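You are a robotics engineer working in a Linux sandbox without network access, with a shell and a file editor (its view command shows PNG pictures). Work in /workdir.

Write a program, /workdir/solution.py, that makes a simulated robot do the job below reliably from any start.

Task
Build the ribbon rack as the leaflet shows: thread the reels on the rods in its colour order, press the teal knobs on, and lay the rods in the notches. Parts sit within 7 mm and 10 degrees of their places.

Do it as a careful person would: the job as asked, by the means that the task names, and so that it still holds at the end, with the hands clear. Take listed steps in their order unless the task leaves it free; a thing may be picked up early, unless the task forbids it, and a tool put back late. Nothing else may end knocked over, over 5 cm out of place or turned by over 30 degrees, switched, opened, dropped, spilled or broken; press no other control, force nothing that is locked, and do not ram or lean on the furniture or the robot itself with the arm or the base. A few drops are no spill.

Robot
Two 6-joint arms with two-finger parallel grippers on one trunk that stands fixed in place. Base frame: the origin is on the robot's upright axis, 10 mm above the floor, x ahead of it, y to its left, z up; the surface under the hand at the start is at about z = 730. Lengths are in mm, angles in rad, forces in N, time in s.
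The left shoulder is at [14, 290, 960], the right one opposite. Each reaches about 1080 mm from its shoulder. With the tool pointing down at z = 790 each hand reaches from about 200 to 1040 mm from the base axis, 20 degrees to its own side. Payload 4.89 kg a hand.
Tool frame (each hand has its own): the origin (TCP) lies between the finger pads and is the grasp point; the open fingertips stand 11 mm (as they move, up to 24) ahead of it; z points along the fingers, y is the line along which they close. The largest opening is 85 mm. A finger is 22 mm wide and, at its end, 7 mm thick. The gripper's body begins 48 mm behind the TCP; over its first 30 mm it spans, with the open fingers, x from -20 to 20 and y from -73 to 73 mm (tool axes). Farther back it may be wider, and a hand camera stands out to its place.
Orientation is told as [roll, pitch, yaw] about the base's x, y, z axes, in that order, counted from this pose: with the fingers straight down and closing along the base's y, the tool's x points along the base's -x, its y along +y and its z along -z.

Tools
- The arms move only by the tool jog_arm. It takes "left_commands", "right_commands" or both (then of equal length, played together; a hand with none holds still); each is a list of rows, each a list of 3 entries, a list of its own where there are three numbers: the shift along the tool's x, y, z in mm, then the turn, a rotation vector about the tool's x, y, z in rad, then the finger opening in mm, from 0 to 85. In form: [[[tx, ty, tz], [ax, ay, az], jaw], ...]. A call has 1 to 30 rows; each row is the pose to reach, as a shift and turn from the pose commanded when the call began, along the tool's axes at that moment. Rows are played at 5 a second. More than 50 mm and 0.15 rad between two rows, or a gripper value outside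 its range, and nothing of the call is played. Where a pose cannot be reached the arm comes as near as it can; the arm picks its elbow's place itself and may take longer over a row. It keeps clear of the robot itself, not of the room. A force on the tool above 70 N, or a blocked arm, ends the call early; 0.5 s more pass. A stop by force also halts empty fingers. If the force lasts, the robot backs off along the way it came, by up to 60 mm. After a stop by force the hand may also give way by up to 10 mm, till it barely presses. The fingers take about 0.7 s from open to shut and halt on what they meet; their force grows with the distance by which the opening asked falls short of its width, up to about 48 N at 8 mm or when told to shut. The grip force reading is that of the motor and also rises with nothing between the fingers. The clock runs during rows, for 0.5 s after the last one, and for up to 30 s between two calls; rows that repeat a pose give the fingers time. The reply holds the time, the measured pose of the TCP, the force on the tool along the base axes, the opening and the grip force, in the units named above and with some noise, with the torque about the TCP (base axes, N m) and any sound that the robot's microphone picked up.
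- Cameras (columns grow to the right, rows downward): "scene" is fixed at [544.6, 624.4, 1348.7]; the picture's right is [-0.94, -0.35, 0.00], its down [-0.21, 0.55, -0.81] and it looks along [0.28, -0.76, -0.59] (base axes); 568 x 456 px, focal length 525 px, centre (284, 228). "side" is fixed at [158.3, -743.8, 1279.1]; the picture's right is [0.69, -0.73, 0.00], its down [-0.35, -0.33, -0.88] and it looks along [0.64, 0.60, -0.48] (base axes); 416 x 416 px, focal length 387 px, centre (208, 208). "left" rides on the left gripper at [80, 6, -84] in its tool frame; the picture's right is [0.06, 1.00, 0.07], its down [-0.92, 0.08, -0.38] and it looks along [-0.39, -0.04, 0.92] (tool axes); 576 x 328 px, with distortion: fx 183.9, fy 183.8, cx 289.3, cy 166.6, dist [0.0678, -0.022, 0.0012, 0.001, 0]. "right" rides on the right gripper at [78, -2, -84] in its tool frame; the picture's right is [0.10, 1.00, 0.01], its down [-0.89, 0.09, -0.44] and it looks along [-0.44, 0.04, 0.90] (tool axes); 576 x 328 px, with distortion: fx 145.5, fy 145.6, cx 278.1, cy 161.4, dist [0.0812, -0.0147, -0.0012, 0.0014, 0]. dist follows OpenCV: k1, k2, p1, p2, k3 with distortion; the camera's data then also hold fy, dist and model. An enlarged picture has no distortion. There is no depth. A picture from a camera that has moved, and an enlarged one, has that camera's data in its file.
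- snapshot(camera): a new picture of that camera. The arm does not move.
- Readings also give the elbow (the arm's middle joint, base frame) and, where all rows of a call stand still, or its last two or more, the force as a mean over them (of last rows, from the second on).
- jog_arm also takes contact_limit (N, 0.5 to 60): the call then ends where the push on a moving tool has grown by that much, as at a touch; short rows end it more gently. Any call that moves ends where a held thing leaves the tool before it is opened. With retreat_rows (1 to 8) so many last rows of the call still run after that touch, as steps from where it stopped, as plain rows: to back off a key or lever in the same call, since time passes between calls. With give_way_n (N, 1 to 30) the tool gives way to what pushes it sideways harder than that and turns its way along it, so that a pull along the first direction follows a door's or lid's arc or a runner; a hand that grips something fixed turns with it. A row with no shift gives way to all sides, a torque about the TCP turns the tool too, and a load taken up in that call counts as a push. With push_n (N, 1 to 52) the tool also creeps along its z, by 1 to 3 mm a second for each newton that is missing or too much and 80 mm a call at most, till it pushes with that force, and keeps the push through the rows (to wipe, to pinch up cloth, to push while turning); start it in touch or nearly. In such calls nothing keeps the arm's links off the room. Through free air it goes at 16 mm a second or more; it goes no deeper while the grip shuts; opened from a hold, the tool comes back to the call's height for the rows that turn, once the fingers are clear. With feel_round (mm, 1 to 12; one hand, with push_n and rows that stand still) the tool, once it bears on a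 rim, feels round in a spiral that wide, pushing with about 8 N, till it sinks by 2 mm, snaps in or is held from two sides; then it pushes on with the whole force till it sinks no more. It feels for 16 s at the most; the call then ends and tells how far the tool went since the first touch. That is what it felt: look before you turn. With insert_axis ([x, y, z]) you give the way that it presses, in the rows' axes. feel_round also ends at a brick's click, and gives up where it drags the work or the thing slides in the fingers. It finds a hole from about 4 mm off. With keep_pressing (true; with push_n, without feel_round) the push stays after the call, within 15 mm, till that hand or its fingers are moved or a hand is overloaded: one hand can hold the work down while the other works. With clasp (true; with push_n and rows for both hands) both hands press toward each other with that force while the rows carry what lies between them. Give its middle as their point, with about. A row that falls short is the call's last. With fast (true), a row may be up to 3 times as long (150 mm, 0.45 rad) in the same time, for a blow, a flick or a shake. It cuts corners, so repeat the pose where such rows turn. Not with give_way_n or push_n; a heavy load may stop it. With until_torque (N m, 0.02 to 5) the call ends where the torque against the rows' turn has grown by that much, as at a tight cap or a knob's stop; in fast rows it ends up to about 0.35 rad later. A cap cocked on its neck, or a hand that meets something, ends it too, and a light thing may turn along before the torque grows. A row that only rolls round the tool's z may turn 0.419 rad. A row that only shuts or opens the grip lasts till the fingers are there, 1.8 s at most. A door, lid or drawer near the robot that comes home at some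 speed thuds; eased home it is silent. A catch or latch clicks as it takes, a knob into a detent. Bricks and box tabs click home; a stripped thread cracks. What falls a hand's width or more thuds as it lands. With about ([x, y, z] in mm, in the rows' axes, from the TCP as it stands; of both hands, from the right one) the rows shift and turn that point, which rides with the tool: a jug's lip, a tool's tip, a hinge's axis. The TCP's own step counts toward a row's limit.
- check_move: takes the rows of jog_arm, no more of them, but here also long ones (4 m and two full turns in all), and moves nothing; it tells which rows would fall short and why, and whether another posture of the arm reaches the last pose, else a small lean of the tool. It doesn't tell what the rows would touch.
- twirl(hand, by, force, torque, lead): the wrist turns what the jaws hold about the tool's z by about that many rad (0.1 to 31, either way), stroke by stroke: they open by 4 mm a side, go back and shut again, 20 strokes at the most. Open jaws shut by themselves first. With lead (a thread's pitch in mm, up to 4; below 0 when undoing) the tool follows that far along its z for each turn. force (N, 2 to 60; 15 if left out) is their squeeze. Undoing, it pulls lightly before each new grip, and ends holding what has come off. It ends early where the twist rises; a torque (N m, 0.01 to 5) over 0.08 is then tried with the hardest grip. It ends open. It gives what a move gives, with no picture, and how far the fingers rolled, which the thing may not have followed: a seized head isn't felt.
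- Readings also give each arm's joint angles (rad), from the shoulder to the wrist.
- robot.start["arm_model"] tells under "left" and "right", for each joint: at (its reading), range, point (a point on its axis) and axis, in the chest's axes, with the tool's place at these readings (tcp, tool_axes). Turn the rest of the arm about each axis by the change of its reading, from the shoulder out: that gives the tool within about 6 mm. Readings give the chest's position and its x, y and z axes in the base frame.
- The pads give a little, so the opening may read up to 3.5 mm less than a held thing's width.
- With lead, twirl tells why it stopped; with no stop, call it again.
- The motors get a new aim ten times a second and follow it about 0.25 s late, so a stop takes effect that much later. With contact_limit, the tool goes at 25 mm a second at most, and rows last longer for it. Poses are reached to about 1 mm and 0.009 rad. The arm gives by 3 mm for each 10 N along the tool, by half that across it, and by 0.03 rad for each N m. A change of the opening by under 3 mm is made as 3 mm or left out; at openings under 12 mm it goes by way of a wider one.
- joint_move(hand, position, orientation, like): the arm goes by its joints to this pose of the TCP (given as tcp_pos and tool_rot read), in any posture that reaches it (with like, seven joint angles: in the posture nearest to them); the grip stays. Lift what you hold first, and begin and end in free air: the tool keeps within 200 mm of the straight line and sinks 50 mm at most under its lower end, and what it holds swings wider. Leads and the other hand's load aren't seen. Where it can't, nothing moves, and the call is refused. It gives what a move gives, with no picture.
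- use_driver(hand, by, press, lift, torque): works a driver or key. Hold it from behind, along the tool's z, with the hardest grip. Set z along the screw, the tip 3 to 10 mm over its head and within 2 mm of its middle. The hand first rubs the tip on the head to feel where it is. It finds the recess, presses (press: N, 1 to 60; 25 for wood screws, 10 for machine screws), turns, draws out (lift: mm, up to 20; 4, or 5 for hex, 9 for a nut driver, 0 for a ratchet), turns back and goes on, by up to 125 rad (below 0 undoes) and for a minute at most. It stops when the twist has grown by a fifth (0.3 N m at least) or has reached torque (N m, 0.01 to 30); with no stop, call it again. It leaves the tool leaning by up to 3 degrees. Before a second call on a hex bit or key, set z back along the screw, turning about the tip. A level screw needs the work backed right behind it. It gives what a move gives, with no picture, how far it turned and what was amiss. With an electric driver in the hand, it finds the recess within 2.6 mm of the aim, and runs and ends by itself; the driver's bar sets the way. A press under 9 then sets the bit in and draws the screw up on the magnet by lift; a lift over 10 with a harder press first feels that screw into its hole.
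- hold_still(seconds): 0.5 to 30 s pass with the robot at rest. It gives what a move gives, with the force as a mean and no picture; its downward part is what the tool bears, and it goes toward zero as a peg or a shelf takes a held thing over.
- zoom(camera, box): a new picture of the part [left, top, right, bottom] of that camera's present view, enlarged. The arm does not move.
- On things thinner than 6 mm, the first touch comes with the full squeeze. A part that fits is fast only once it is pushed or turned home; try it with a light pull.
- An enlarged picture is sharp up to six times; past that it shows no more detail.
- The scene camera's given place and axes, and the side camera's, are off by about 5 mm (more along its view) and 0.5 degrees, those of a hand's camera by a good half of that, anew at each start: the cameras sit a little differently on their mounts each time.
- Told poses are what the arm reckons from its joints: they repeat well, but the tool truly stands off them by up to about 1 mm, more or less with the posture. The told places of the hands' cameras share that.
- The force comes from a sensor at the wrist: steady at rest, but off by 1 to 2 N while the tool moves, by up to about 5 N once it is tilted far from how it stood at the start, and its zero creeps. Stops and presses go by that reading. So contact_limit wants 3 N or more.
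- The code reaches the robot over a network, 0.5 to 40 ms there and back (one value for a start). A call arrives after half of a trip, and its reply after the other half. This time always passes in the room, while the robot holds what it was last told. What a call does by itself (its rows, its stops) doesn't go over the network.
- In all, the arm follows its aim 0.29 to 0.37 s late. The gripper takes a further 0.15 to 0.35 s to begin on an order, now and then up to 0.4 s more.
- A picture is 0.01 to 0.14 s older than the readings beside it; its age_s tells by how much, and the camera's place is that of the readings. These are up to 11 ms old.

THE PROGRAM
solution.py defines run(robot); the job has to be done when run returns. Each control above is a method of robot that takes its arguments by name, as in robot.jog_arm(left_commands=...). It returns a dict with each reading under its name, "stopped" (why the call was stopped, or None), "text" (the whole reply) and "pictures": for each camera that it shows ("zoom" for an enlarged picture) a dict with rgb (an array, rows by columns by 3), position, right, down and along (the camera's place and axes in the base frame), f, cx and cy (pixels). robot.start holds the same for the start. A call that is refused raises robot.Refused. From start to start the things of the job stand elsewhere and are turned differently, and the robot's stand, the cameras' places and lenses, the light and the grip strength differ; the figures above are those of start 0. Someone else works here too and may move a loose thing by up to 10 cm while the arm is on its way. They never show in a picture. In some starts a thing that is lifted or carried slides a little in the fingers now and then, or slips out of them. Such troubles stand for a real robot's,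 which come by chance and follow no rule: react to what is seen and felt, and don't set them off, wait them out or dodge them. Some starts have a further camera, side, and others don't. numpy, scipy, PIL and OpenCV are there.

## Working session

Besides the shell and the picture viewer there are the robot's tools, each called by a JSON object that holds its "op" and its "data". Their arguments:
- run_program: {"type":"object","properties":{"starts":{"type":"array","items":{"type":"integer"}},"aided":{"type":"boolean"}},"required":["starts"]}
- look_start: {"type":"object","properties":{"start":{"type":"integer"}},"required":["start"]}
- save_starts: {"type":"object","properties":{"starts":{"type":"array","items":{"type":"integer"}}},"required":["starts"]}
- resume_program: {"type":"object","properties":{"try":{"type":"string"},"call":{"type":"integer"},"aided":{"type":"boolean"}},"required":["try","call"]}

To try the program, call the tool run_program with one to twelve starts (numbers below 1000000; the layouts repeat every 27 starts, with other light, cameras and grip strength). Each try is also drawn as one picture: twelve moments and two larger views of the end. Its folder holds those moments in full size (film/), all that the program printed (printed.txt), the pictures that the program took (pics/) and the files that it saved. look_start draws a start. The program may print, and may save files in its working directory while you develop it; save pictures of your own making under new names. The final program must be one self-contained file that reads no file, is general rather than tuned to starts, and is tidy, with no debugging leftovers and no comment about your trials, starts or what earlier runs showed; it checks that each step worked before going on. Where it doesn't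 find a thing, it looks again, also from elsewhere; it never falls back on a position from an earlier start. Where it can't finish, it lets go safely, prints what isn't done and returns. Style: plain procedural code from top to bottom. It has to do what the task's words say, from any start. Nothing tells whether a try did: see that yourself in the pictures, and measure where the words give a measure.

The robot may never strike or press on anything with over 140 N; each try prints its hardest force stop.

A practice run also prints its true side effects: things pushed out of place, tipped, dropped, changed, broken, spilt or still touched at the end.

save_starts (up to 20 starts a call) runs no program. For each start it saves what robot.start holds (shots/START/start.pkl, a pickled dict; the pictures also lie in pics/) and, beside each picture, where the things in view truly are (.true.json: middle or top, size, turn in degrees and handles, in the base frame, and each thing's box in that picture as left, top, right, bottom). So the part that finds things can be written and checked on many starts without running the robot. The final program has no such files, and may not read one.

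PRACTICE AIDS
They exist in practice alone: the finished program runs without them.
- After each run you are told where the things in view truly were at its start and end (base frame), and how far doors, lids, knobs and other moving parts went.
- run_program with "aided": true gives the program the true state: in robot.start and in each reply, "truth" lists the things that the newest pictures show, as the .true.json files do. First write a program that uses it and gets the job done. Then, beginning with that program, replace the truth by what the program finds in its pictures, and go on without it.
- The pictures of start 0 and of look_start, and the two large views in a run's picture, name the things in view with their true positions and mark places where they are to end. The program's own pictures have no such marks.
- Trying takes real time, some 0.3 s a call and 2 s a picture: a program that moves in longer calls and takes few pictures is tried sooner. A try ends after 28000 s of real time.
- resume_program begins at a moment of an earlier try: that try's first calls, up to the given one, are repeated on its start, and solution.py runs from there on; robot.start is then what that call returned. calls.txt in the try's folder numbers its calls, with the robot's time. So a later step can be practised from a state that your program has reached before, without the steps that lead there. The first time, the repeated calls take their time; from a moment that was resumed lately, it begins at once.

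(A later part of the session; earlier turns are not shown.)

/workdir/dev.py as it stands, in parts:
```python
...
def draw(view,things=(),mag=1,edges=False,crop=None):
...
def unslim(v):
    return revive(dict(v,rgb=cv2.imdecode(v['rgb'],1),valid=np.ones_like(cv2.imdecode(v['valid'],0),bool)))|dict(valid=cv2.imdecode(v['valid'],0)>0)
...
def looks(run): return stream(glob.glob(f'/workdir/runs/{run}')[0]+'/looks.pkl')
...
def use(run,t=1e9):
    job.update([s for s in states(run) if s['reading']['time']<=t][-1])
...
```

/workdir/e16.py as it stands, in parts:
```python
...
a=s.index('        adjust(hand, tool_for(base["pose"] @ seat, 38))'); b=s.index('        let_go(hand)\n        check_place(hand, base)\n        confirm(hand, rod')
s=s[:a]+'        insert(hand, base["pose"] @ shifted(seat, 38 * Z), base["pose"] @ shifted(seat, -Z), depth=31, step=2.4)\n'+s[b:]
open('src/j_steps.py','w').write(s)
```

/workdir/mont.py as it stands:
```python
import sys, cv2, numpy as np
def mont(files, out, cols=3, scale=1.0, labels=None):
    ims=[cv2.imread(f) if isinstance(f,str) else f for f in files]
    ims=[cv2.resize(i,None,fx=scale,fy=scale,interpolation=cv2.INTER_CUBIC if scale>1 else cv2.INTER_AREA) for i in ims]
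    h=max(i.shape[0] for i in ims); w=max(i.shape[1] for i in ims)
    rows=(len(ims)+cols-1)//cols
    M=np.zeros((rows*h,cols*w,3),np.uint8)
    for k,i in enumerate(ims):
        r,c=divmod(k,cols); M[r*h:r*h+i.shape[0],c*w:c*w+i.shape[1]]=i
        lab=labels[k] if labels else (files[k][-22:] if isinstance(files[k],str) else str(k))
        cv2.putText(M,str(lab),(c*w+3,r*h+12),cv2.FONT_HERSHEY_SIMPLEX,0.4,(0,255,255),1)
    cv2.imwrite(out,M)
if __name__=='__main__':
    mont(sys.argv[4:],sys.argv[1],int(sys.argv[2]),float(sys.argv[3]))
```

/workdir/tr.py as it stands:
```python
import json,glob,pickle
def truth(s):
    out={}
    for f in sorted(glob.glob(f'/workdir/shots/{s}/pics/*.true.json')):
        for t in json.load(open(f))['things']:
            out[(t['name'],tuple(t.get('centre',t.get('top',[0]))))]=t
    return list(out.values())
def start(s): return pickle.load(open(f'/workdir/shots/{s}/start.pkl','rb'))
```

```bash
cd /workdir && cat dev.py | head -80; cat > t51.py <<'EOF'
from dev import *
ims=[];labs=[]
for run,t in (('049_start134',723.0),('049_start80',744.0),('049_start53',773.6)):
    use(run); L=looks(run)
    for l in L:
        if abs(l['time']-t)<0.3 and l['thing']['name']=='base':
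            v=unslim(l['view'])
            for key in ('thing','found'):
                im=draw(v,[l[key]]); k=760/max(im.shape); ims.append(cv2.resize(im,None,fx=k,fy=k,interpolation=cv2.INTER_AREA if k<1 else cv2.INTER_CUBIC)); labs.append(f"{run} {key} {l[key]['pose'][:3,3].round(1)}")
mont(ims,'v/a.png',2,labels=labs)
EOF
python t51.py
```

```text
import glob,pickle,json,time,sys
for _f in sorted(glob.glob('/workdir/src/[a-y]_*.py')): exec(compile(open(_f).read(),_f,'exec'))
from mont import mont
from tr import truth,start
np.set_printoptions(precision=2,suppress=True,linewidth=200)
job.update(camera_fix={h:np.eye(4) for h in HANDS},scale=0.96,table=732.,things=[],held={},tried=[])
def note(*a): print(*[round(float(x), 2) if isinstance(x, (float, np.floating)) else x for x in a])
def dump(*a): pass
def draw(view,things=(),mag=1,edges=False,crop=None):
    im=np.clip(view['rgb'],0,255).astype(np.uint8)[:,:,::-1].copy()
    im=cv2.resize(im,None,fx=mag,fy=mag,interpolation=cv2.INTER_CUBIC)
    def dot(px,c):
        for u,v in np.round((px+0.5)*mag-0.5).astype(int):
            if 0<=v<im.shape[0] and 0<=u<im.shape[1]: im[v,u]=c
    if edges: dot(view['pixels'],(0,255,0))
    for t in things:
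        if t['pose'] is None: continue
        p,w=visible_edges(dict(t,shape=dict(t['shape'],pitch=t['shape']['pitch']/3)),view); dot(project(view,points_of(t,p)),(255,0,0))
    if crop is not None:
        c=(project(view,crop[0])+0.5)*mag; im=cv2.getRectSubPix(im,(crop[1],crop[1]),(float(round(c[0]))+.5,float(round(c[1]))+.5))
    return im
def revive(v):
    T=v['told']; w=make_view(v['hand'],dict(rgb=v['rgb'],f=v['f'],cx=v['centre'][0]+.5,cy=v['centre'][1]+.5,position=T[:3,3],right=T[:3,0],down=T[:3,1],along=T[:3,2]),ndimage.binary_dilation(v['valid'],iterations=3))
    return dict(w,valid=v['valid'])
def load_survey(s):
    f=sorted(glob.glob(f'/workdir/runs/*_start{s}/survey.pkl'))[-1]
    D=pickle.load(open(f,'rb'))
    job.update(camera_fix={h:np.eye(4) for h in HANDS},scale=0.96,table=732.,things=[])
    if isinstance(D,list): return dict(views=[stitch(h,d[h]) for d in D for h in HANDS],trios=[])
    D['views']=[revive(v) for v in D['views']]; job['mount']=D['mount']; job['reading']=D['reading']
    return D
def nearest_truth(s,t):
    m=middle_of(t); b=min(truth(s),key=lambda q:length(np.array(q['centre'])-m)); d=length(np.array(b['centre'])-m)
    return f"{t['match']:.2f}:{b['name'].split()[-1][:2]}{d:.0f}" if d<30 else f"{t['match']:.2f}@{m[0]:.0f},{m[1]:.0f},{m[2]:.0f}"
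def unslim(v):
    return revive(dict(v,rgb=cv2.imdecode(v['rgb'],1),valid=np.ones_like(cv2.imdecode(v['valid'],0),bool)))|dict(valid=cv2.imdecode(v['valid'],0)>0)
def stream(f):
    out=[]
    with open(f,'rb') as h:
        while True:
            try: out.append(pickle.load(h))
            except Exception: return out
def looks(run): return stream(glob.glob(f'/workdir/runs/{run}')[0]+'/looks.pkl')
def states(run): return stream(glob.glob(f'/workdir/runs/{run}')[0]+'/states.pkl')
def use(run,t=1e9):
    job.update([s for s in states(run) if s['reading']['time']<=t][-1])
def draw_hits(v,t,mag=1):
    im=draw(v,[],mag); p,w=visible_edges(t,v); P=points_of(t,p)
    if len(p):
        n,off,apart,px=match_edges(v,P,w@t['pose'][:3,:3].T); ok=apart<1.3*(.5*px+.15+t['shape'].get('play',0))
        for q,o in zip(((project(v,P)+.5)*mag).astype(int),ok): cv2.circle(im,q.tolist(),1,(0,255,0) if o else (0,0,255),-1)
    return im
def ld(run,k):
    D=pickle.load(open(f'/workdir/runs/{run}/{k if isinstance(k,str) else "tour%d"%k}.pkl','rb')); job.update(D['job']); return [unslim(v) for v in D['views']]
```

View /workdir/v/a.png

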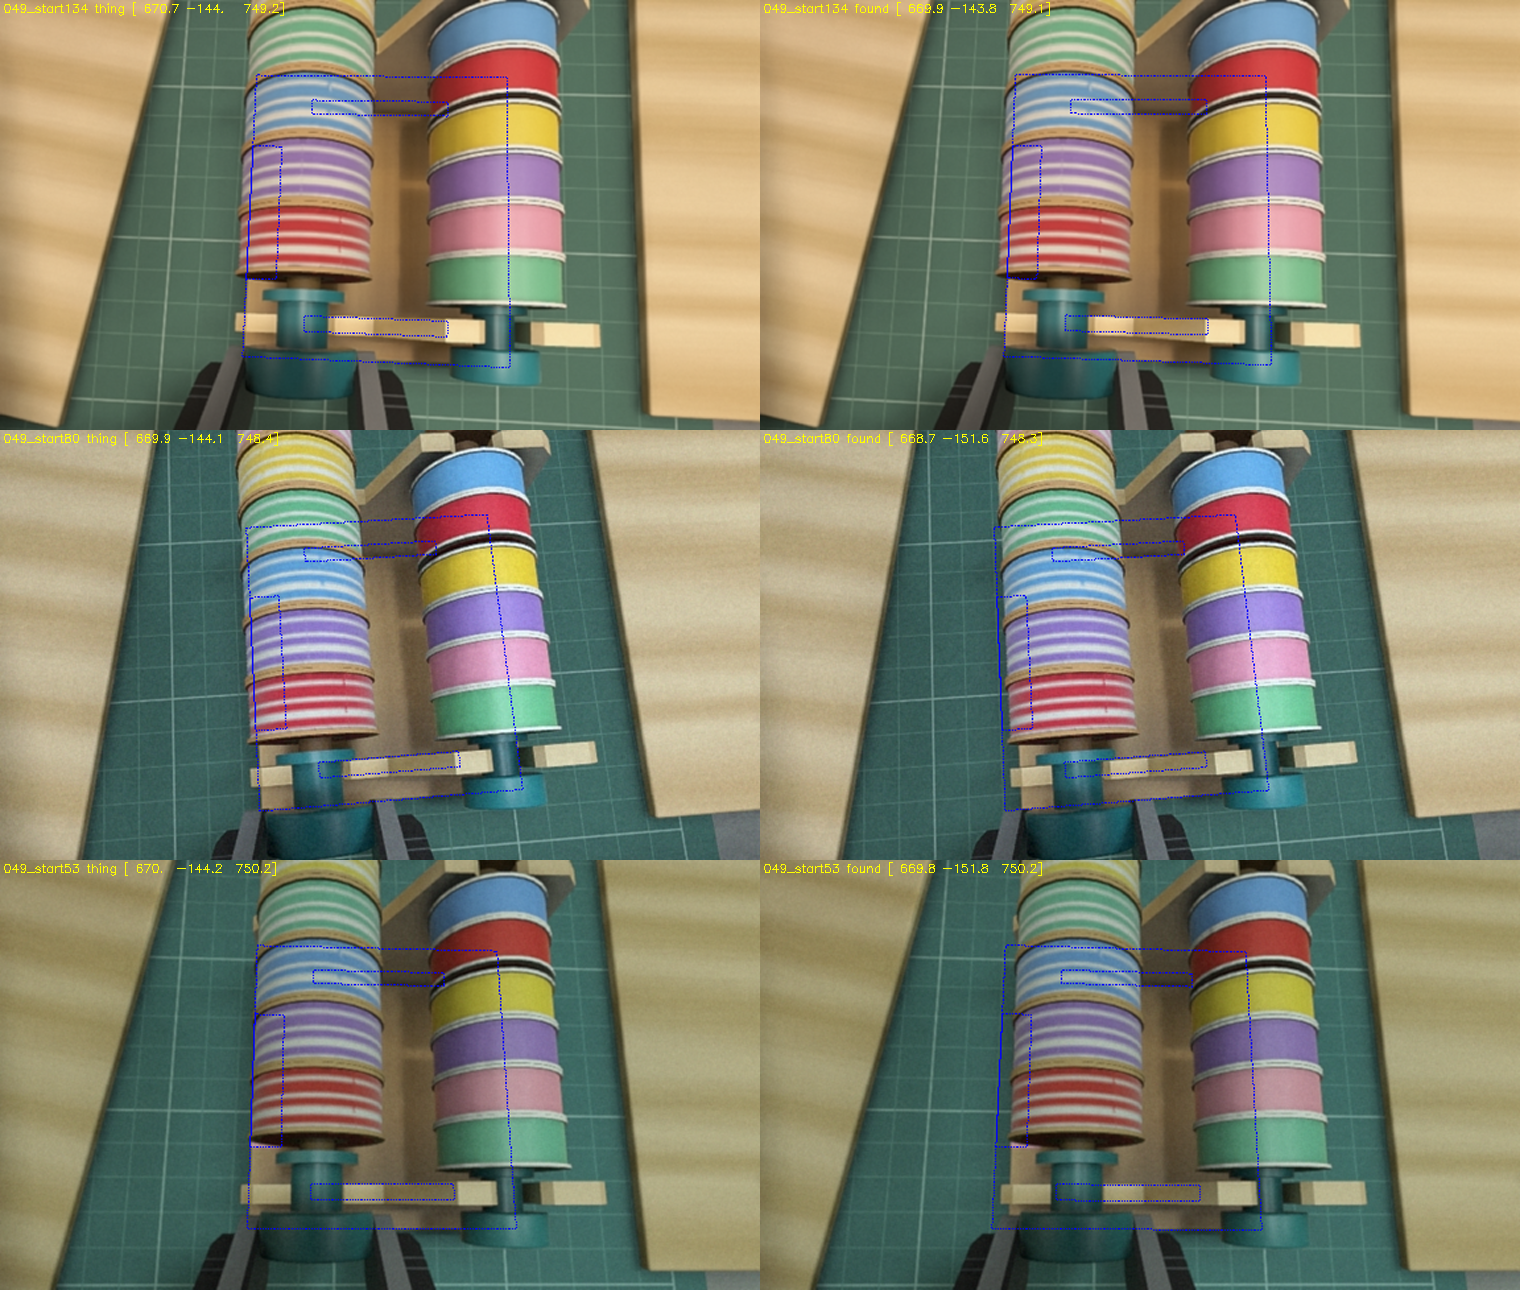

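```bash
cd /workdir && cat src/a_head.py src/b_geom.py
```

```text
"""Build the ribbon rack: sides into the base, reels onto the rods, knobs on, rods into the notches."""
import itertools

import cv2
import numpy as np
from scipy import ndimage
from scipy.optimize import least_squares, linear_sum_assignment
from scipy.spatial import cKDTree
from scipy.spatial.transform import Rotation

HANDS = ("left", "right")
OTHER = {"left": "right", "right": "left"}
OUTWARD = {"left": 1, "right": -1}
X, Y, Z = np.eye(3)
FINGERS_DOWN = np.diag([-1.0, 1.0, -1.0])


def rectangle(x0, x1, y0, y1, z):
    return [(x0, y0, z), (x1, y0, z), (x1, y1, z), (x0, y1, z)]


def reel_shape(radius):
    return {"drums": [(radius, -8.8, 8.8)], "pitch": 3, "finish": "any",
            "circles": [(r, z) for r in (5.9, 9.45, radius - 3.05, radius) for z in (-8.8, 8.8)],
            "spots": [((radius / 2 + 3.2) * np.cos(k), (radius / 2 + 3.2) * np.sin(k), 8.8) for k in range(25)]}


# The kit's proportions in mm. Its actual size is measured as one factor, job["scale"].
SIDE_OUTLINE = [(-70, 0), (-70, 50.3), (-64, 56.3), (-47, 56.3), (-44, 53.3), (-44, 32.8), (-28, 32.8), (-28, 53.3),
                (-25, 56.3), (-8, 56.3), (13, 91.3), (25, 91.3), (28, 88.3), (28, 67.8), (44, 67.8), (44, 88.3),
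                (47, 91.3), (64, 91.3), (70, 85.3), (70, 0), (40, 0), (40, -14), (-40, -14), (-40, 0)]
SHAPES = {
    "ribbon": reel_shape(25),
    "twine": reel_shape(20),
    "rod": {"drums": [(16, 0, 12), (7.1, 12, 25.3), (12, 25.3, 28.3), (4.9, 28.3, 147.5)], "pitch": 2.5,
            "circles": [(15.7, 0.5), (15.7, 12), (12, 25.3), (12, 28.3), (3.2, 150)],
            "finish": "wood", "spots": [(0, 0, z) for z in range(5, 145, 10)]},
    "knob": {"drums": [(12, 0, 3), (7.5, 3, 16), (16, 16.3, 27.7)], "pitch": 2,
             "circles": [(5.2, 0), (12, 0), (12, 3), (15.7, 16.3), (15.7, 27.7)],
             "finish": "teal", "spots": rectangle(-7, 7, -7, 7, 22)},
    "side": {"plates": [(SIDE_OUTLINE, 4)], "pitch": 4,
             "loops": [[(x, y, z) for y, z in SIDE_OUTLINE] for x in (-4, 4)] + [[(-4, y, z), (4, y, z)] for y, z in SIDE_OUTLINE],
             "body": "wood", "finish": "any", "spots": [(0, 0, 45)]},
    "base": {"blocks": [((-85, -75, -18), (85, 75, 0))], "pitch": 4,
             "loops": [rectangle(-85, 85, -75, 75, 0), rectangle(-40, 40, -75, -57.6, 0),
                       rectangle(60.6, 69.4, -40.5, 40.5, 0), rectangle(-69.4, -60.6, -40.5, 40.5, 0)],
             "body": "wood", "finish": "pink", "spots": [(x, y, 0) for x in range(-35, 36, 10) for y in (-71, -61)]},
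    "board": {"blocks": [((-121, -204, -8), (121, 123, 0)), ((-40, 66, 0), (40, 94, 10.5))], "drums": [(23, 0, 7.5)],
              "circles": [(17.5, 7.5), (23, 7.5)], "loops": [rectangle(-121, 121, -204, 123, 0)], "pitch": 5,
              "finish": "wood", "spots": rectangle(-100, 100, -180, 100, 0) + rectangle(-50, 50, -100, 30, 0)},
    "leaflet": {"blocks": [((-200, -10, -150), (200, 292, 0))], "pitch": 4,
                "loops": [rectangle(-200, 200, 0, 289, 0), rectangle(71.3, 183, 10.8, 108.8, 0),
                          rectangle(90.5, 163.7, 67.6, 99, 0), rectangle(90.5, 163.7, 23.5, 49, 0)],
                "finish": "print", "spots": rectangle(80, 175, 55, 62, 0)},
}
COLLAR, REEL, KNOB_SEAT, ROD_TIP, KNOB_HEAD = 28.2, 18.0, 138.5, 150.0, 160.5
# The share of a loaded rod's edges that is in sight when little more than its knob shows.
KNOB_SHARE = 0.14
# Where a side can be taken by its edges: y, z, width, the heading of the fingers and their leans in degrees.
SIDE_EDGE_GRIPS = [(-22, 21.15, 70.3, 90, (0, 20, -20)), (-56, 28.15, 56.3, 90, (0, 20, -20)),
                   (-57, 47, 26, 0, (45, -45, 33, -33, 15, -15, 0)), (57, 82, 26, 0, (45, -45, 33, -33, 15, -15, 0))]
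SLOTS = [(-65, 0, 0), (65, 0, 0)]
NOTCHES = {"ribbon": (-83.3, 36, 75.1), "twine": (-83.3, -36, 40.1)}
# Where the leaflet draws each rod: the middle of the first reel, the step to the next and half a reel's height.
LEAFLET_ROWS = {"ribbon": [((96.6, 83.3, 0), (12.2, 0, 0), 11.5), ((-23, 99, 0), (9.9, -1.55, 0), 9)],
                "twine": [((96.6, 36.3, 0), (12.2, 0, 0), 9), ((-34.8, 64, 0), (9.9, -1.55, 0), 7.5),
                          ((-156.6, 67.7, 0), (8.4, -1.3, 0), 3.7)]}
WALL_DISTANCE, ROBOT_HALF_WIDTH = 680, 560
WHOLE_TABLE = np.array([(370, 1150), (-680, 680)])
CARD = {"ribbon": (225, 225, 220), "twine": (215, 179, 134)}
COLOURS = {"red": (224, 81, 92), "pink": (230, 163, 187), "yellow": (230, 207, 84),
           "green": (127, 200, 162), "blue": (114, 167, 216), "purple": (170, 139, 210)}
Trouble = RuntimeError
job = {}


# ---------------------------------------------------------------- frames and shapes

def unit(v):
    return v / np.maximum(np.linalg.norm(v, axis=-1, keepdims=True), 1e-9)


def length(v):
    return np.linalg.norm(v, axis=-1)


def turn(vector):
    return cv2.Rodrigues(np.asarray(vector, float))[0]


def turn_vector(axes):
    return Rotation.from_matrix(axes).as_rotvec()


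def frame(place=(0, 0, 0), axes=np.eye(3)):
    pose = np.eye(4)
    pose[:3, :3], pose[:3, 3] = axes, place
    return pose


def inverse(pose):
    return frame(-pose[:3, :3].T @ pose[:3, 3], pose[:3, :3].T)


def carry(pose, points):
    return np.asarray(points, float) @ pose[:3, :3].T + pose[:3, 3]


def shifted(pose, by):
    return frame(pose[:3, 3] + by, pose[:3, :3])


def swing(start, end):
    """The smallest rotation that takes one direction to another."""
    axis = np.cross(start, end)
    if length(axis) < 1e-6:
        return np.eye(3) if start @ end > 0 else turn(np.pi * unit(np.cross(start, [0.6, 0.8, 0.1])))
    return turn(unit(axis) * np.arctan2(length(axis), start @ end))


def heading(angle):
    return np.stack([np.cos(angle), np.sin(angle), np.zeros_like(angle)], axis=-1)


def corner_distance(*overs):
    """Signed distance to a solid, from the overshoots along its independent directions."""
    overs = np.stack(overs, axis=-1)
    return length(np.maximum(overs, 0)) + np.minimum(overs.max(-1), 0)


def outline_distance(outline, points):
    start = np.asarray(outline, float)
    run = np.roll(start, -1, axis=0) - start
    u, v = points[..., :1] - start[:, 0], points[..., 1:] - start[:, 1]
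    along = np.clip((u * run[:, 0] + v * run[:, 1]) / (run ** 2).sum(1), 0, 1)
    near = np.sqrt(((u - along * run[:, 0]) ** 2 + (v - along * run[:, 1]) ** 2).min(-1))
    crossed = ((v < 0) != (v < run[:, 1])) & ((u * run[:, 1] < v * run[:, 0]) == (run[:, 1] > 0))
    return np.where(crossed.sum(-1) % 2, -near, near)


def solid_distance(shape, points):
    """Signed distance of points, given in the shape's own frame, from its surface."""
    x, y, z = np.moveaxis(points, -1, 0)
    gaps = [np.full(x.shape, np.inf)]
    for radius, low, high in shape.get("drums", []) + shape.get("bulk", []):
        gaps.append(corner_distance(np.hypot(x, y) - radius, np.maximum(low - z, z - high)))
    for low, high in shape.get("blocks", ()):
        gaps.append(corner_distance(*np.moveaxis(np.maximum(low - points, points - high), -1, 0)))
    for outline, half in shape.get("plates", ()):
        gaps.append(corner_distance(outline_distance(outline, points[..., 1:]), np.abs(x) - half))
    if "balls" in shape:
        gaps.append((length(points[..., None, :] - shape["balls"][:, :3]) - shape["balls"][:, 3]).min(-1))
    return np.min(gaps, axis=0)


def shape_edges(shape, pitch, eye=Z):
    """Points along a shape's edges and along its round flanks as the eye sees them, and their directions."""
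    points, ways, lines = [np.empty((0, 3))], [np.empty((0, 3))], []
    for radius, z in shape.get("circles", ()):
        angles = np.linspace(0, 2 * np.pi, max(16, int(6.3 * radius / pitch)), endpoint=False)
        points.append(radius * heading(angles) + z * Z)
        ways.append(heading(angles + np.pi / 2))
    for loop in shape.get("loops", ()):
        lines += zip(np.array(loop, float), np.roll(loop, -1, axis=0))
    for radius, low, high in shape.get("drums", ()):
        angles = np.arange(4) * np.pi / 2
        if length(eye[:2]) > radius:
            angles = np.arctan2(eye[1], eye[0]) + np.arccos(radius / length(eye[:2])) * np.array([-1, 1])
        lines += [(radius * heading(a) + low * Z, radius * heading(a) + high * Z) for a in angles]
    for start, end in lines:
        count = int(length(end - start) / pitch)
        points.append(start + np.outer((np.arange(count) + 0.5) / max(count, 1), end - start))
        ways.append(np.tile(unit(end - start), (count, 1)))
    return np.vstack(points), np.vstack(ways)


def hidden_by(shape, points, eye):
    """Which points the shape hides from the eye, all in the shape's frame. A plate's face isn't seen at a glancing angle."""
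    if "plates" in shape and abs(eye[0]) < 0.15 * length(eye):
        eye = eye * [0, 1, 1]
    steps = np.array([0.7, 1.5, 2.5, 4, 6, 8, 10, 12, 14, 17, 20, 24, 28, 33, 39, 46, 54, 63, 74, 90])
    sight = points[:, None] + unit(eye - points)[:, None] * steps[:, None]
    return (solid_distance(shape, sight) < -0.1).any(1)
```

```bash
cd /workdir && cat src/d_find.py; grep -n "def relocate" -A22 src/*.py; grep -n "def take_stock" -A45 src/g_survey.py; cat dbg.py
```

```text
# ---------------------------------------------------------------- searching the table

def edge_slopes(view, finish):
    """For each edge beside such a finish: where its ray runs per mm of fall, and its class (12 headings, or upright)."""
    beside = view["pixels"] + np.multiply.outer([-2, 2], heading(view["angles"] + np.pi / 2)[:, :2])
    u, v = np.moveaxis(beside.round().astype(int), -1, 0)
    sight = rays(view, view["pixels"])
    ahead = rays(view, view["pixels"] + heading(view["angles"])[:, :2])
    falls = (sight[:, 2] < -0.2) & in_view(view, view["pixels"]) & has_finish(view["rgb"][v, u], finish).any(0)
    slopes = sight[falls, :2] / -sight[falls, 2:]
    run = ahead[falls, :2] / -ahead[falls, 2:] - slopes
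    angles = np.arctan2(run[:, 1], run[:, 0])
    upright = np.abs(np.sin(angles - np.arctan2(slopes[:, 1], slopes[:, 0]))) < 0.2
    classes = np.floor(angles * 12 / np.pi).astype(int)
    return (np.vstack([slopes, slopes, slopes[upright]]).astype(np.float32),
            np.concatenate([classes % 12, (classes + 1) % 12, np.full(upright.sum(), 12)]))


def edge_maps(views, slopes, grid, z):
    """How well the views agree that an edge of each class passes over each cell of the grid at this height."""
    rows, columns = grid.shape[:2]
    cell = grid[1, 0, 0] - grid[0, 0, 0]
    total, cover = np.zeros((13, rows, columns), np.uint8), 2.0
    for view, (slope, classes) in zip(views, slopes):
        eye = camera_of(view)[:3, 3]
        i, j = (slope * np.float32((eye[2] - z) / cell) + np.float32((eye - grid[0, 0])[:2] / cell + 0.5)).astype(int).T
        inside = (i > 0) & (i < rows) & (j > 0) & (j < columns)
        total[classes[inside], i[inside], j[inside]] += 1
        cover = cover + in_view(view, project(view, grid[::4, ::4] + z * Z)).astype(np.float32)
    maps = total / cv2.resize(cover, (columns, rows))
    textures = [cv2.dilate(cv2.blur(layer, (11, 11)), np.ones((9, 9))) for layer in maps]
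    return [np.maximum(cv2.GaussianBlur(layer, (0, 0), 0.8) - texture, -0.02) for layer, texture in zip(maps, textures)]


def likely_poses(thing, views, slopes, area, turns, count):
    """Votes and poses of the best places for a thing that keeps its height and lean, with its best turn at each."""
    cell = 2.0 if len(turns) == 1 else 3.0
    grid = np.stack(np.meshgrid(np.arange(*area[0], cell), np.arange(*area[1], cell), 0.0, indexing="ij"), -1)[:, :, 0]
    eye = own_points(thing, thing["pose"][:3, 3] + 1e4 * Z)
    points, ways = shape_edges(thing["shape"], 2 * thing["shape"]["pitch"], eye)
    keep = ~hidden_by(thing["shape"], points, eye)
    points, ways = points_of(thing, points[keep]), ways[keep] @ thing["pose"][:3, :3].T
    upright, level = np.abs(ways[:, 2]) > 0.8, np.abs(ways[:, 2]) < 0.3
    top = points[:, 2].max()
    storeys = np.where(upright, 15 * np.ceil((top - points[:, 2]) / 15), 3 * np.round((top - points[:, 2]) / 3))
    rows, columns = grid.shape[:2]
    rim = int(length(points[:, :2]).max() / cell) + 2
    votes = np.zeros((len(turns), rows, columns), np.float32)
    for storey in np.unique(storeys[upright | level]):
        maps = [np.pad(layer, rim) for layer in edge_maps(views, slopes, grid, top - storey)]
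        here = (upright | level) & (storeys == storey)
        for vote, angle in zip(votes, turns):
            offsets = np.round(points[here] @ turn(angle * Z).T / cell).astype(int) + rim
            classes = np.round((np.arctan2(ways[here, 1], ways[here, 0]) + angle) * 12 / np.pi).astype(int) % 12
            for (i, j, _), layer in zip(offsets, np.where(upright[here], 12, classes)):
                vote += maps[layer][i:i + rows, j:j + columns]
    best = votes.max(0)
    peaks = np.argwhere(best == ndimage.maximum_filter(best, min(rim, 25)))
    peaks = peaks[np.argsort(-best[tuple(peaks.T)])[:count]]
    return [(best[i, j] / len(points), frame(grid[i, j], turn(turns[votes[:, i, j].argmax()] * Z)) @ thing["pose"])
            for i, j in peaks]


def resting_poses(thing, fallen):
    """The ways a thing lies on a surface at the origin: as it is laid out, or after falling over."""
    s, kind = thing["size"][0], thing["kind"]
    if kind in CARD:
        ways = [(thing["shape"]["drums"][0][0], 90)] if fallen else [(8.8, 0)]
    elif thing.get("reels"):
        radius = thing["reels"][0]["shape"]["drums"][0][0]
        ways = [(radius - 1, 90), (radius - 8, 80), (radius + 20, 100)] if fallen else [(0, 0)]
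    elif fallen:
        ways = {"knob": [(16, 90), (28, 180), (12, 76)], "rod": [(17, 94), (16, 85)], "side": [(4, 90), (4, -90)]}.get(kind, [])
    elif kind == "leaflet":
        return [frame(8 * Z, turn(-np.pi / 2 * Z) @ turn(np.pi / 3 * X))]
    else:
        ways = [({"knob": 0, "rod": 0, "side": 14, "base": 18, "board": 8}[kind], 0)]
    return [frame(height * s * Z, turn(np.radians(lean) * Y)) for height, lean in ways]


def overlaps(thing, other):
    if "board" in (thing["kind"], other["kind"]):
        return thing["kind"] == other["kind"] and length(middle_of(thing) - middle_of(other)) < 200
    return distance_to(other, middle_of(thing)) < -1 or length(middle_of(thing) - middle_of(other)) < 18


def best_fit(guesses, views, **freedoms):
    return max((fit(guess, views, **freedoms) for guess in guesses), key=lambda thing: thing["match"])


def fit_core(thing, view, slides, **freedoms):
    """A loaded rod, set right by the wood and the knob alone, which may have slid so far within the reels."""
    if "core" not in thing["shape"]:
        return thing
    guesses = [dict(thing, shape=thing["shape"]["core"], pose=thing["pose"] @ frame(slide * Z)) for slide in slides]
    core = best_fit(guesses, [view], reach=1.5, **freedoms)
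    note("  core", core["match"], (core["pose"] - thing["pose"])[:3, 3])  # dbg
    return dict(thing, pose=core["pose"]) if core["match"] > 0.35 else thing


def nearest_views(thing, views, share=0.5, count=6):
    """The nearest views that take in such a share of the thing, not mostly hidden, and of a reel one of its faces."""
    outline, middle = outline_of(thing), middle_of(thing)
    if thing["kind"] in CARD:
        views = [view for view in views if abs(unit(camera_of(view)[:3, 3] - middle) @ thing["pose"][:3, 2]) > 0.25]
    showing = (among_others(view, thing) for view in sorted(views, key=lambda view: length(camera_of(view)[:3, 3] - middle))
               if in_view(view, project(view, outline)).mean() > share)
    return list(itertools.islice((view for view in showing if behind_others(view, outline).mean() < 1.15 - share), count))


def order_shown(rod, view):
    """How well the colours along a loaded rod's flank agree with those of its reels, from -1 to 1."""
    eye, radius = own_points(rod, camera_of(view)[:3, 3]), rod["reels"][0]["shape"]["drums"][0][0]
    flank = radius * heading(np.arctan2(eye[1], eye[0]) + np.linspace(-0.6, 0.6, 25)) + np.outer(np.linspace(2, 16, 25), Z)
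    seen = [colours_at(view, points_of(rod, flank + (COLLAR + k * REEL) * Z)).sum(0) / 25 for k in range(len(rod["reels"]))]
    return (contrasts(seen) * contrasts([COLOURS[reel["colour"]] for reel in rod["reels"]])).sum()


def looks_right(thing, views):
    if views and thing.get("knob") and thing["pose"][2, 2] < 0.9:
        return np.median([order_shown(thing, view) for view in views]) > 0.7
    return bool(views) and has_finish(colour_of(thing, views, thing["shape"]["spots"]), thing["shape"]["finish"])


def settle_guess(guess, views):
    """Fit a rough guess. One that matches half is tried again from a little aside, or leaning."""
    kind, views = guess["kind"], nearest_views(guess, views)
    may_lean = len(views) > 1 and kind not in ("base", "board", "leaflet")
    freedoms = dict(shift=15, rise=15, tilt=0.2 * may_lean, grow=0.03 * (kind == "leaflet"))
    thing = fit(guess, views, reach=4, **freedoms)
    if kind == "base" and not looks_right(thing, views):
        thing = fit(dict(thing, pose=thing["pose"] @ frame(axes=turn(np.pi * Z))), views, **freedoms)
    if thing.get("knob"):
        ends = [np.eye(4), frame((KNOB_SEAT + 28) * Z, turn(np.pi * X))]
        guesses = [dict(thing, pose=thing["pose"] @ end @ frame(slide * Z)) for end in ends for slide in range(-18, 19, 6)]
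        thing = max((rough_fit(guess, views) for guess in guesses), key=lambda other: other["match"])
    elif 0.3 < thing["match"] < 0.75 and len(views) > 1:
        nudges = [frame(5 * way) for way in (X, -X, Y, -Y)]
        if kind in CARD:
            nudges = [frame(8 * Z, turn(0.25 * way)) @ frame(-8 * Z) for way in (X, -X, Y, -Y)]
        thing = best_fit([thing] + [dict(thing, pose=thing["pose"] @ nudge) for nudge in nudges], views, **freedoms)
    if thing["match"] > 0.45 and may_lean:
        thing = fit(thing, views, reach=2, **freedoms)
    if not looks_right(thing, views):
        thing["match"] *= 0.5
    elif kind in CARD:
        if own_points(thing, camera_of(views[0])[:3, 3])[2] < 0:
            thing["pose"] = thing["pose"] @ frame(axes=turn(np.pi * X))
        thing["tint"] = reel_tint(thing, views)
    return thing


def rough_fit(guess, views):
    views = nearest_views(guess, views, count=3)
    thing = fit(guess, views, reach=5, shift=15, rise=15, tilt=0.2)
    return dict(thing, match=thing["match"] * (1 if looks_right(thing, views) else 0.5))


def search(thing, views, floors, count, fallen=False, area=WHOLE_TABLE):
    """Copies of the thing fitted wherever the views may show it on one of the floors, the best first."""
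    voters = [without(view, [other for other in placed_things() if other["kind"] in ("side", "rod") and not fallen]) for view in views]
    slopes = [edge_slopes(view, thing["shape"].get("body", thing["shape"]["finish"])) for view in voters]
    votes, found = [], []
    for rest, floor in itertools.product(resting_poses(thing, fallen), floors):
        turns = {"board": np.arange(0, 360, 2), "leaflet": np.arange(-40, 40, 1.5)}.get(thing["kind"], np.arange(0, 360, 4))
        if "loops" not in thing["shape"] and abs(rest[2, 2]) > 0.99:
            turns = [0.0]
        votes += likely_poses(dict(thing, pose=shifted(rest, floor * Z)), voters, slopes, area, np.radians(turns), count + 30)
    guesses = (dict(thing, pose=pose) for _, pose in sorted(votes, key=lambda vote: -vote[0])[:250])
    guesses = (guess for guess in guesses if not any(overlaps(guess, other) for other in placed_things([thing["name"]])))
    if fallen:
        guesses = sorted((rough_fit(guess, views) for guess in guesses), key=lambda guess: -guess["match"])
    for guess in guesses:
        if not any(overlaps(guess, other) for other in found if other["match"] > 0.75):
            found.append(settle_guess(guess, views))
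        if len(found) == count:
            break
    return sorted(found, key=lambda other: -other["match"])
src/g_survey.py:114:def relocate(thing, pose):
src/g_survey.py-115-    """Note a new pose. What sits in the base goes with it."""
src/g_survey.py-116-    thing["pose"] = pose
src/g_survey.py-117-    for other in job["things"]:
src/g_survey.py-118-        if "seat" in other and part("base")["pose"] is not None:
src/g_survey.py-119-            other["pose"] = part("base")["pose"] @ other["seat"]
src/g_survey.py-120-
src/g_survey.py-121-
src/g_survey.py-122-def list_kit():
src/g_survey.py-123-    things = [dict(new_thing(kind), name=name) for kind, name in (
src/g_survey.py-124-        ("base", "base"), ("board", "first board"), ("board", "second board"), ("leaflet", "leaflet"),
src/g_survey.py-125-        ("side", "first side"), ("side", "second side"))]
src/g_survey.py-126-    things += [dict(new_thing("rod"), name=f"{kind} rod", reels=[], knob=None) for kind in CARD]
src/g_survey.py-127-    things += [dict(new_thing(kind), name=f"{colour} {kind} reel", colour=colour) for kind in CARD for colour in COLOURS]
src/g_survey.py-128-    return things + [dict(new_thing("knob"), name=name) for name in ("first knob", "second knob")]
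src/g_survey.py-129-
src/g_survey.py-130-
src/g_survey.py-131-def part(name):
src/g_survey.py-132-    return next(thing for thing in job["things"] if thing["name"] == name)
src/g_survey.py-133-
src/g_survey.py-134-
src/g_survey.py-135-def find_bench():
src/g_survey.py-136-    """The frame of the work place: in the middle between the boards, with x toward the leaflet's back."""
95:def take_stock(views, area=WHOLE_TABLE, doubted=None):
96-    """Find the parts in the area that are missing or have moved. Only the doubted one loses its place if it isn't seen."""
97-    former = {}
98-    for thing in placed_things():
99-        middle = middle_of(thing)[:2]
100-        if thing["kind"] not in ("board", "leaflet") and "seat" not in thing and all(middle > area[:, 0]) and all(middle < area[:, 1]):
101-            found = settle_guess(thing, views)
102-            if found["match"] > 0.6 and colour_gap(found, thing) < 0.3:
103-                relocate(thing, found["pose"])
104-            else:
105-                former[thing["name"]], thing["pose"] = thing["pose"], None
106-    missing = [thing for thing in job["things"] if thing["pose"] is None and thing is not job["held"].get("thing")]
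107-    for _, alike in itertools.groupby(missing, key=lambda thing: id(thing["shape"])):
108-        find_alike(list(alike), views, area)
109-    note("stock", [(t["name"], None if t["pose"] is None else (round(float(t["match"]), 2), t["pose"][:3, 3].round().tolist(), round(lean_of(t)))) for t in missing])  # dbg
110-    for thing in missing:
111-        relocate(thing, former.get(thing["name"]) if thing["pose"] is None and thing is not doubted else thing["pose"])
112-
113-
114-def relocate(thing, pose):
115-    """Note a new pose. What sits in the base goes with it."""
116-    thing["pose"] = pose
117-    for other in job["things"]:
118-        if "seat" in other and part("base")["pose"] is not None:
119-            other["pose"] = part("base")["pose"] @ other["seat"]
120-
121-
122-def list_kit():
123-    things = [dict(new_thing(kind), name=name) for kind, name in (
124-        ("base", "base"), ("board", "first board"), ("board", "second board"), ("leaflet", "leaflet"),
125-        ("side", "first side"), ("side", "second side"))]
126-    things += [dict(new_thing("rod"), name=f"{kind} rod", reels=[], knob=None) for kind in CARD]
127-    things += [dict(new_thing(kind), name=f"{colour} {kind} reel", colour=colour) for kind in CARD for colour in COLOURS]
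128-    return things + [dict(new_thing("knob"), name=name) for name in ("first knob", "second knob")]
129-
130-
131-def part(name):
132-    return next(thing for thing in job["things"] if thing["name"] == name)
133-
134-
135-def find_bench():
136-    """The frame of the work place: in the middle between the boards, with x toward the leaflet's back."""
137-    middle = (middle_of(part("first board")) + middle_of(part("second board"))) / 2
138-    left = -part("leaflet")["pose"][:3, 0]
139-    job["bench"] = frame(middle, np.column_stack([np.cross(left, Z), left, Z]))
140-


import pickle, os, time as _time
np.set_printoptions(precision=2, suppress=True, linewidth=200)
RESUME = None
_count = itertools.count()
def note(*a):
    a = [round(float(x), 2) if isinstance(x, (float, np.floating)) else x for x in a]
    with open("log.txt", "a") as f: print("%6.1f" % job.get("reading", {}).get("time", 0), *a, file=f)
def dump(name, what):
    pickle.dump(what, open(name + ".pkl", "wb"))
def _slim(v):
    return dict({k: x for k, x in v.items() if k not in ("tree", "pixels", "angles")}, rgb=cv2.imencode(".png", np.clip(v["rgb"], 0, 255).astype(np.uint8))[1], valid=cv2.imencode(".png", v["valid"].astype(np.uint8))[1])
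def _state():
    return {k: v for k, v in job.items() if k not in ("robot", "steps")}
def keep(tag, view, thing, found):
    with open("looks.pkl", "ab") as f: pickle.dump(dict(tag=tag, time=job["reading"]["time"], view=_slim(view), thing=thing, found=found, tool=tool(view["hand"])), f)
def keep_tour(views, rows):
    dump("tour%d" % job["tours"], dict(views=[_slim(v) for v in views], trios=rows, job=_state()))
def keep_around(views, thing):
    dump("around%d" % job["reading"]["time"], dict(views=[_slim(v) for v in views], name=thing["name"], job=_state()))
def keep_state(step, arguments, count):
    with open("states.pkl", "ab") as f: pickle.dump(dict(_state(), left=len(job["steps"]), lens=None), f)
def heard(r):
    for line in r["text"].split("\n"):
        if "heard" in line or "out of reach" in line: note("  !", line[:170])
class _Counting:
    def __init__(s, robot): s.r = robot; s.Refused = robot.Refused
    def __getattr__(s, n):
        def f(**k):
            job["calls"] = job.get("calls", 0) + 1
            return getattr(s.r, n)(**k)
        return f
def begin_debug(steps):
    job["robot"] = _Counting(job["robot"]); job["steps"] = steps
    return steps
```

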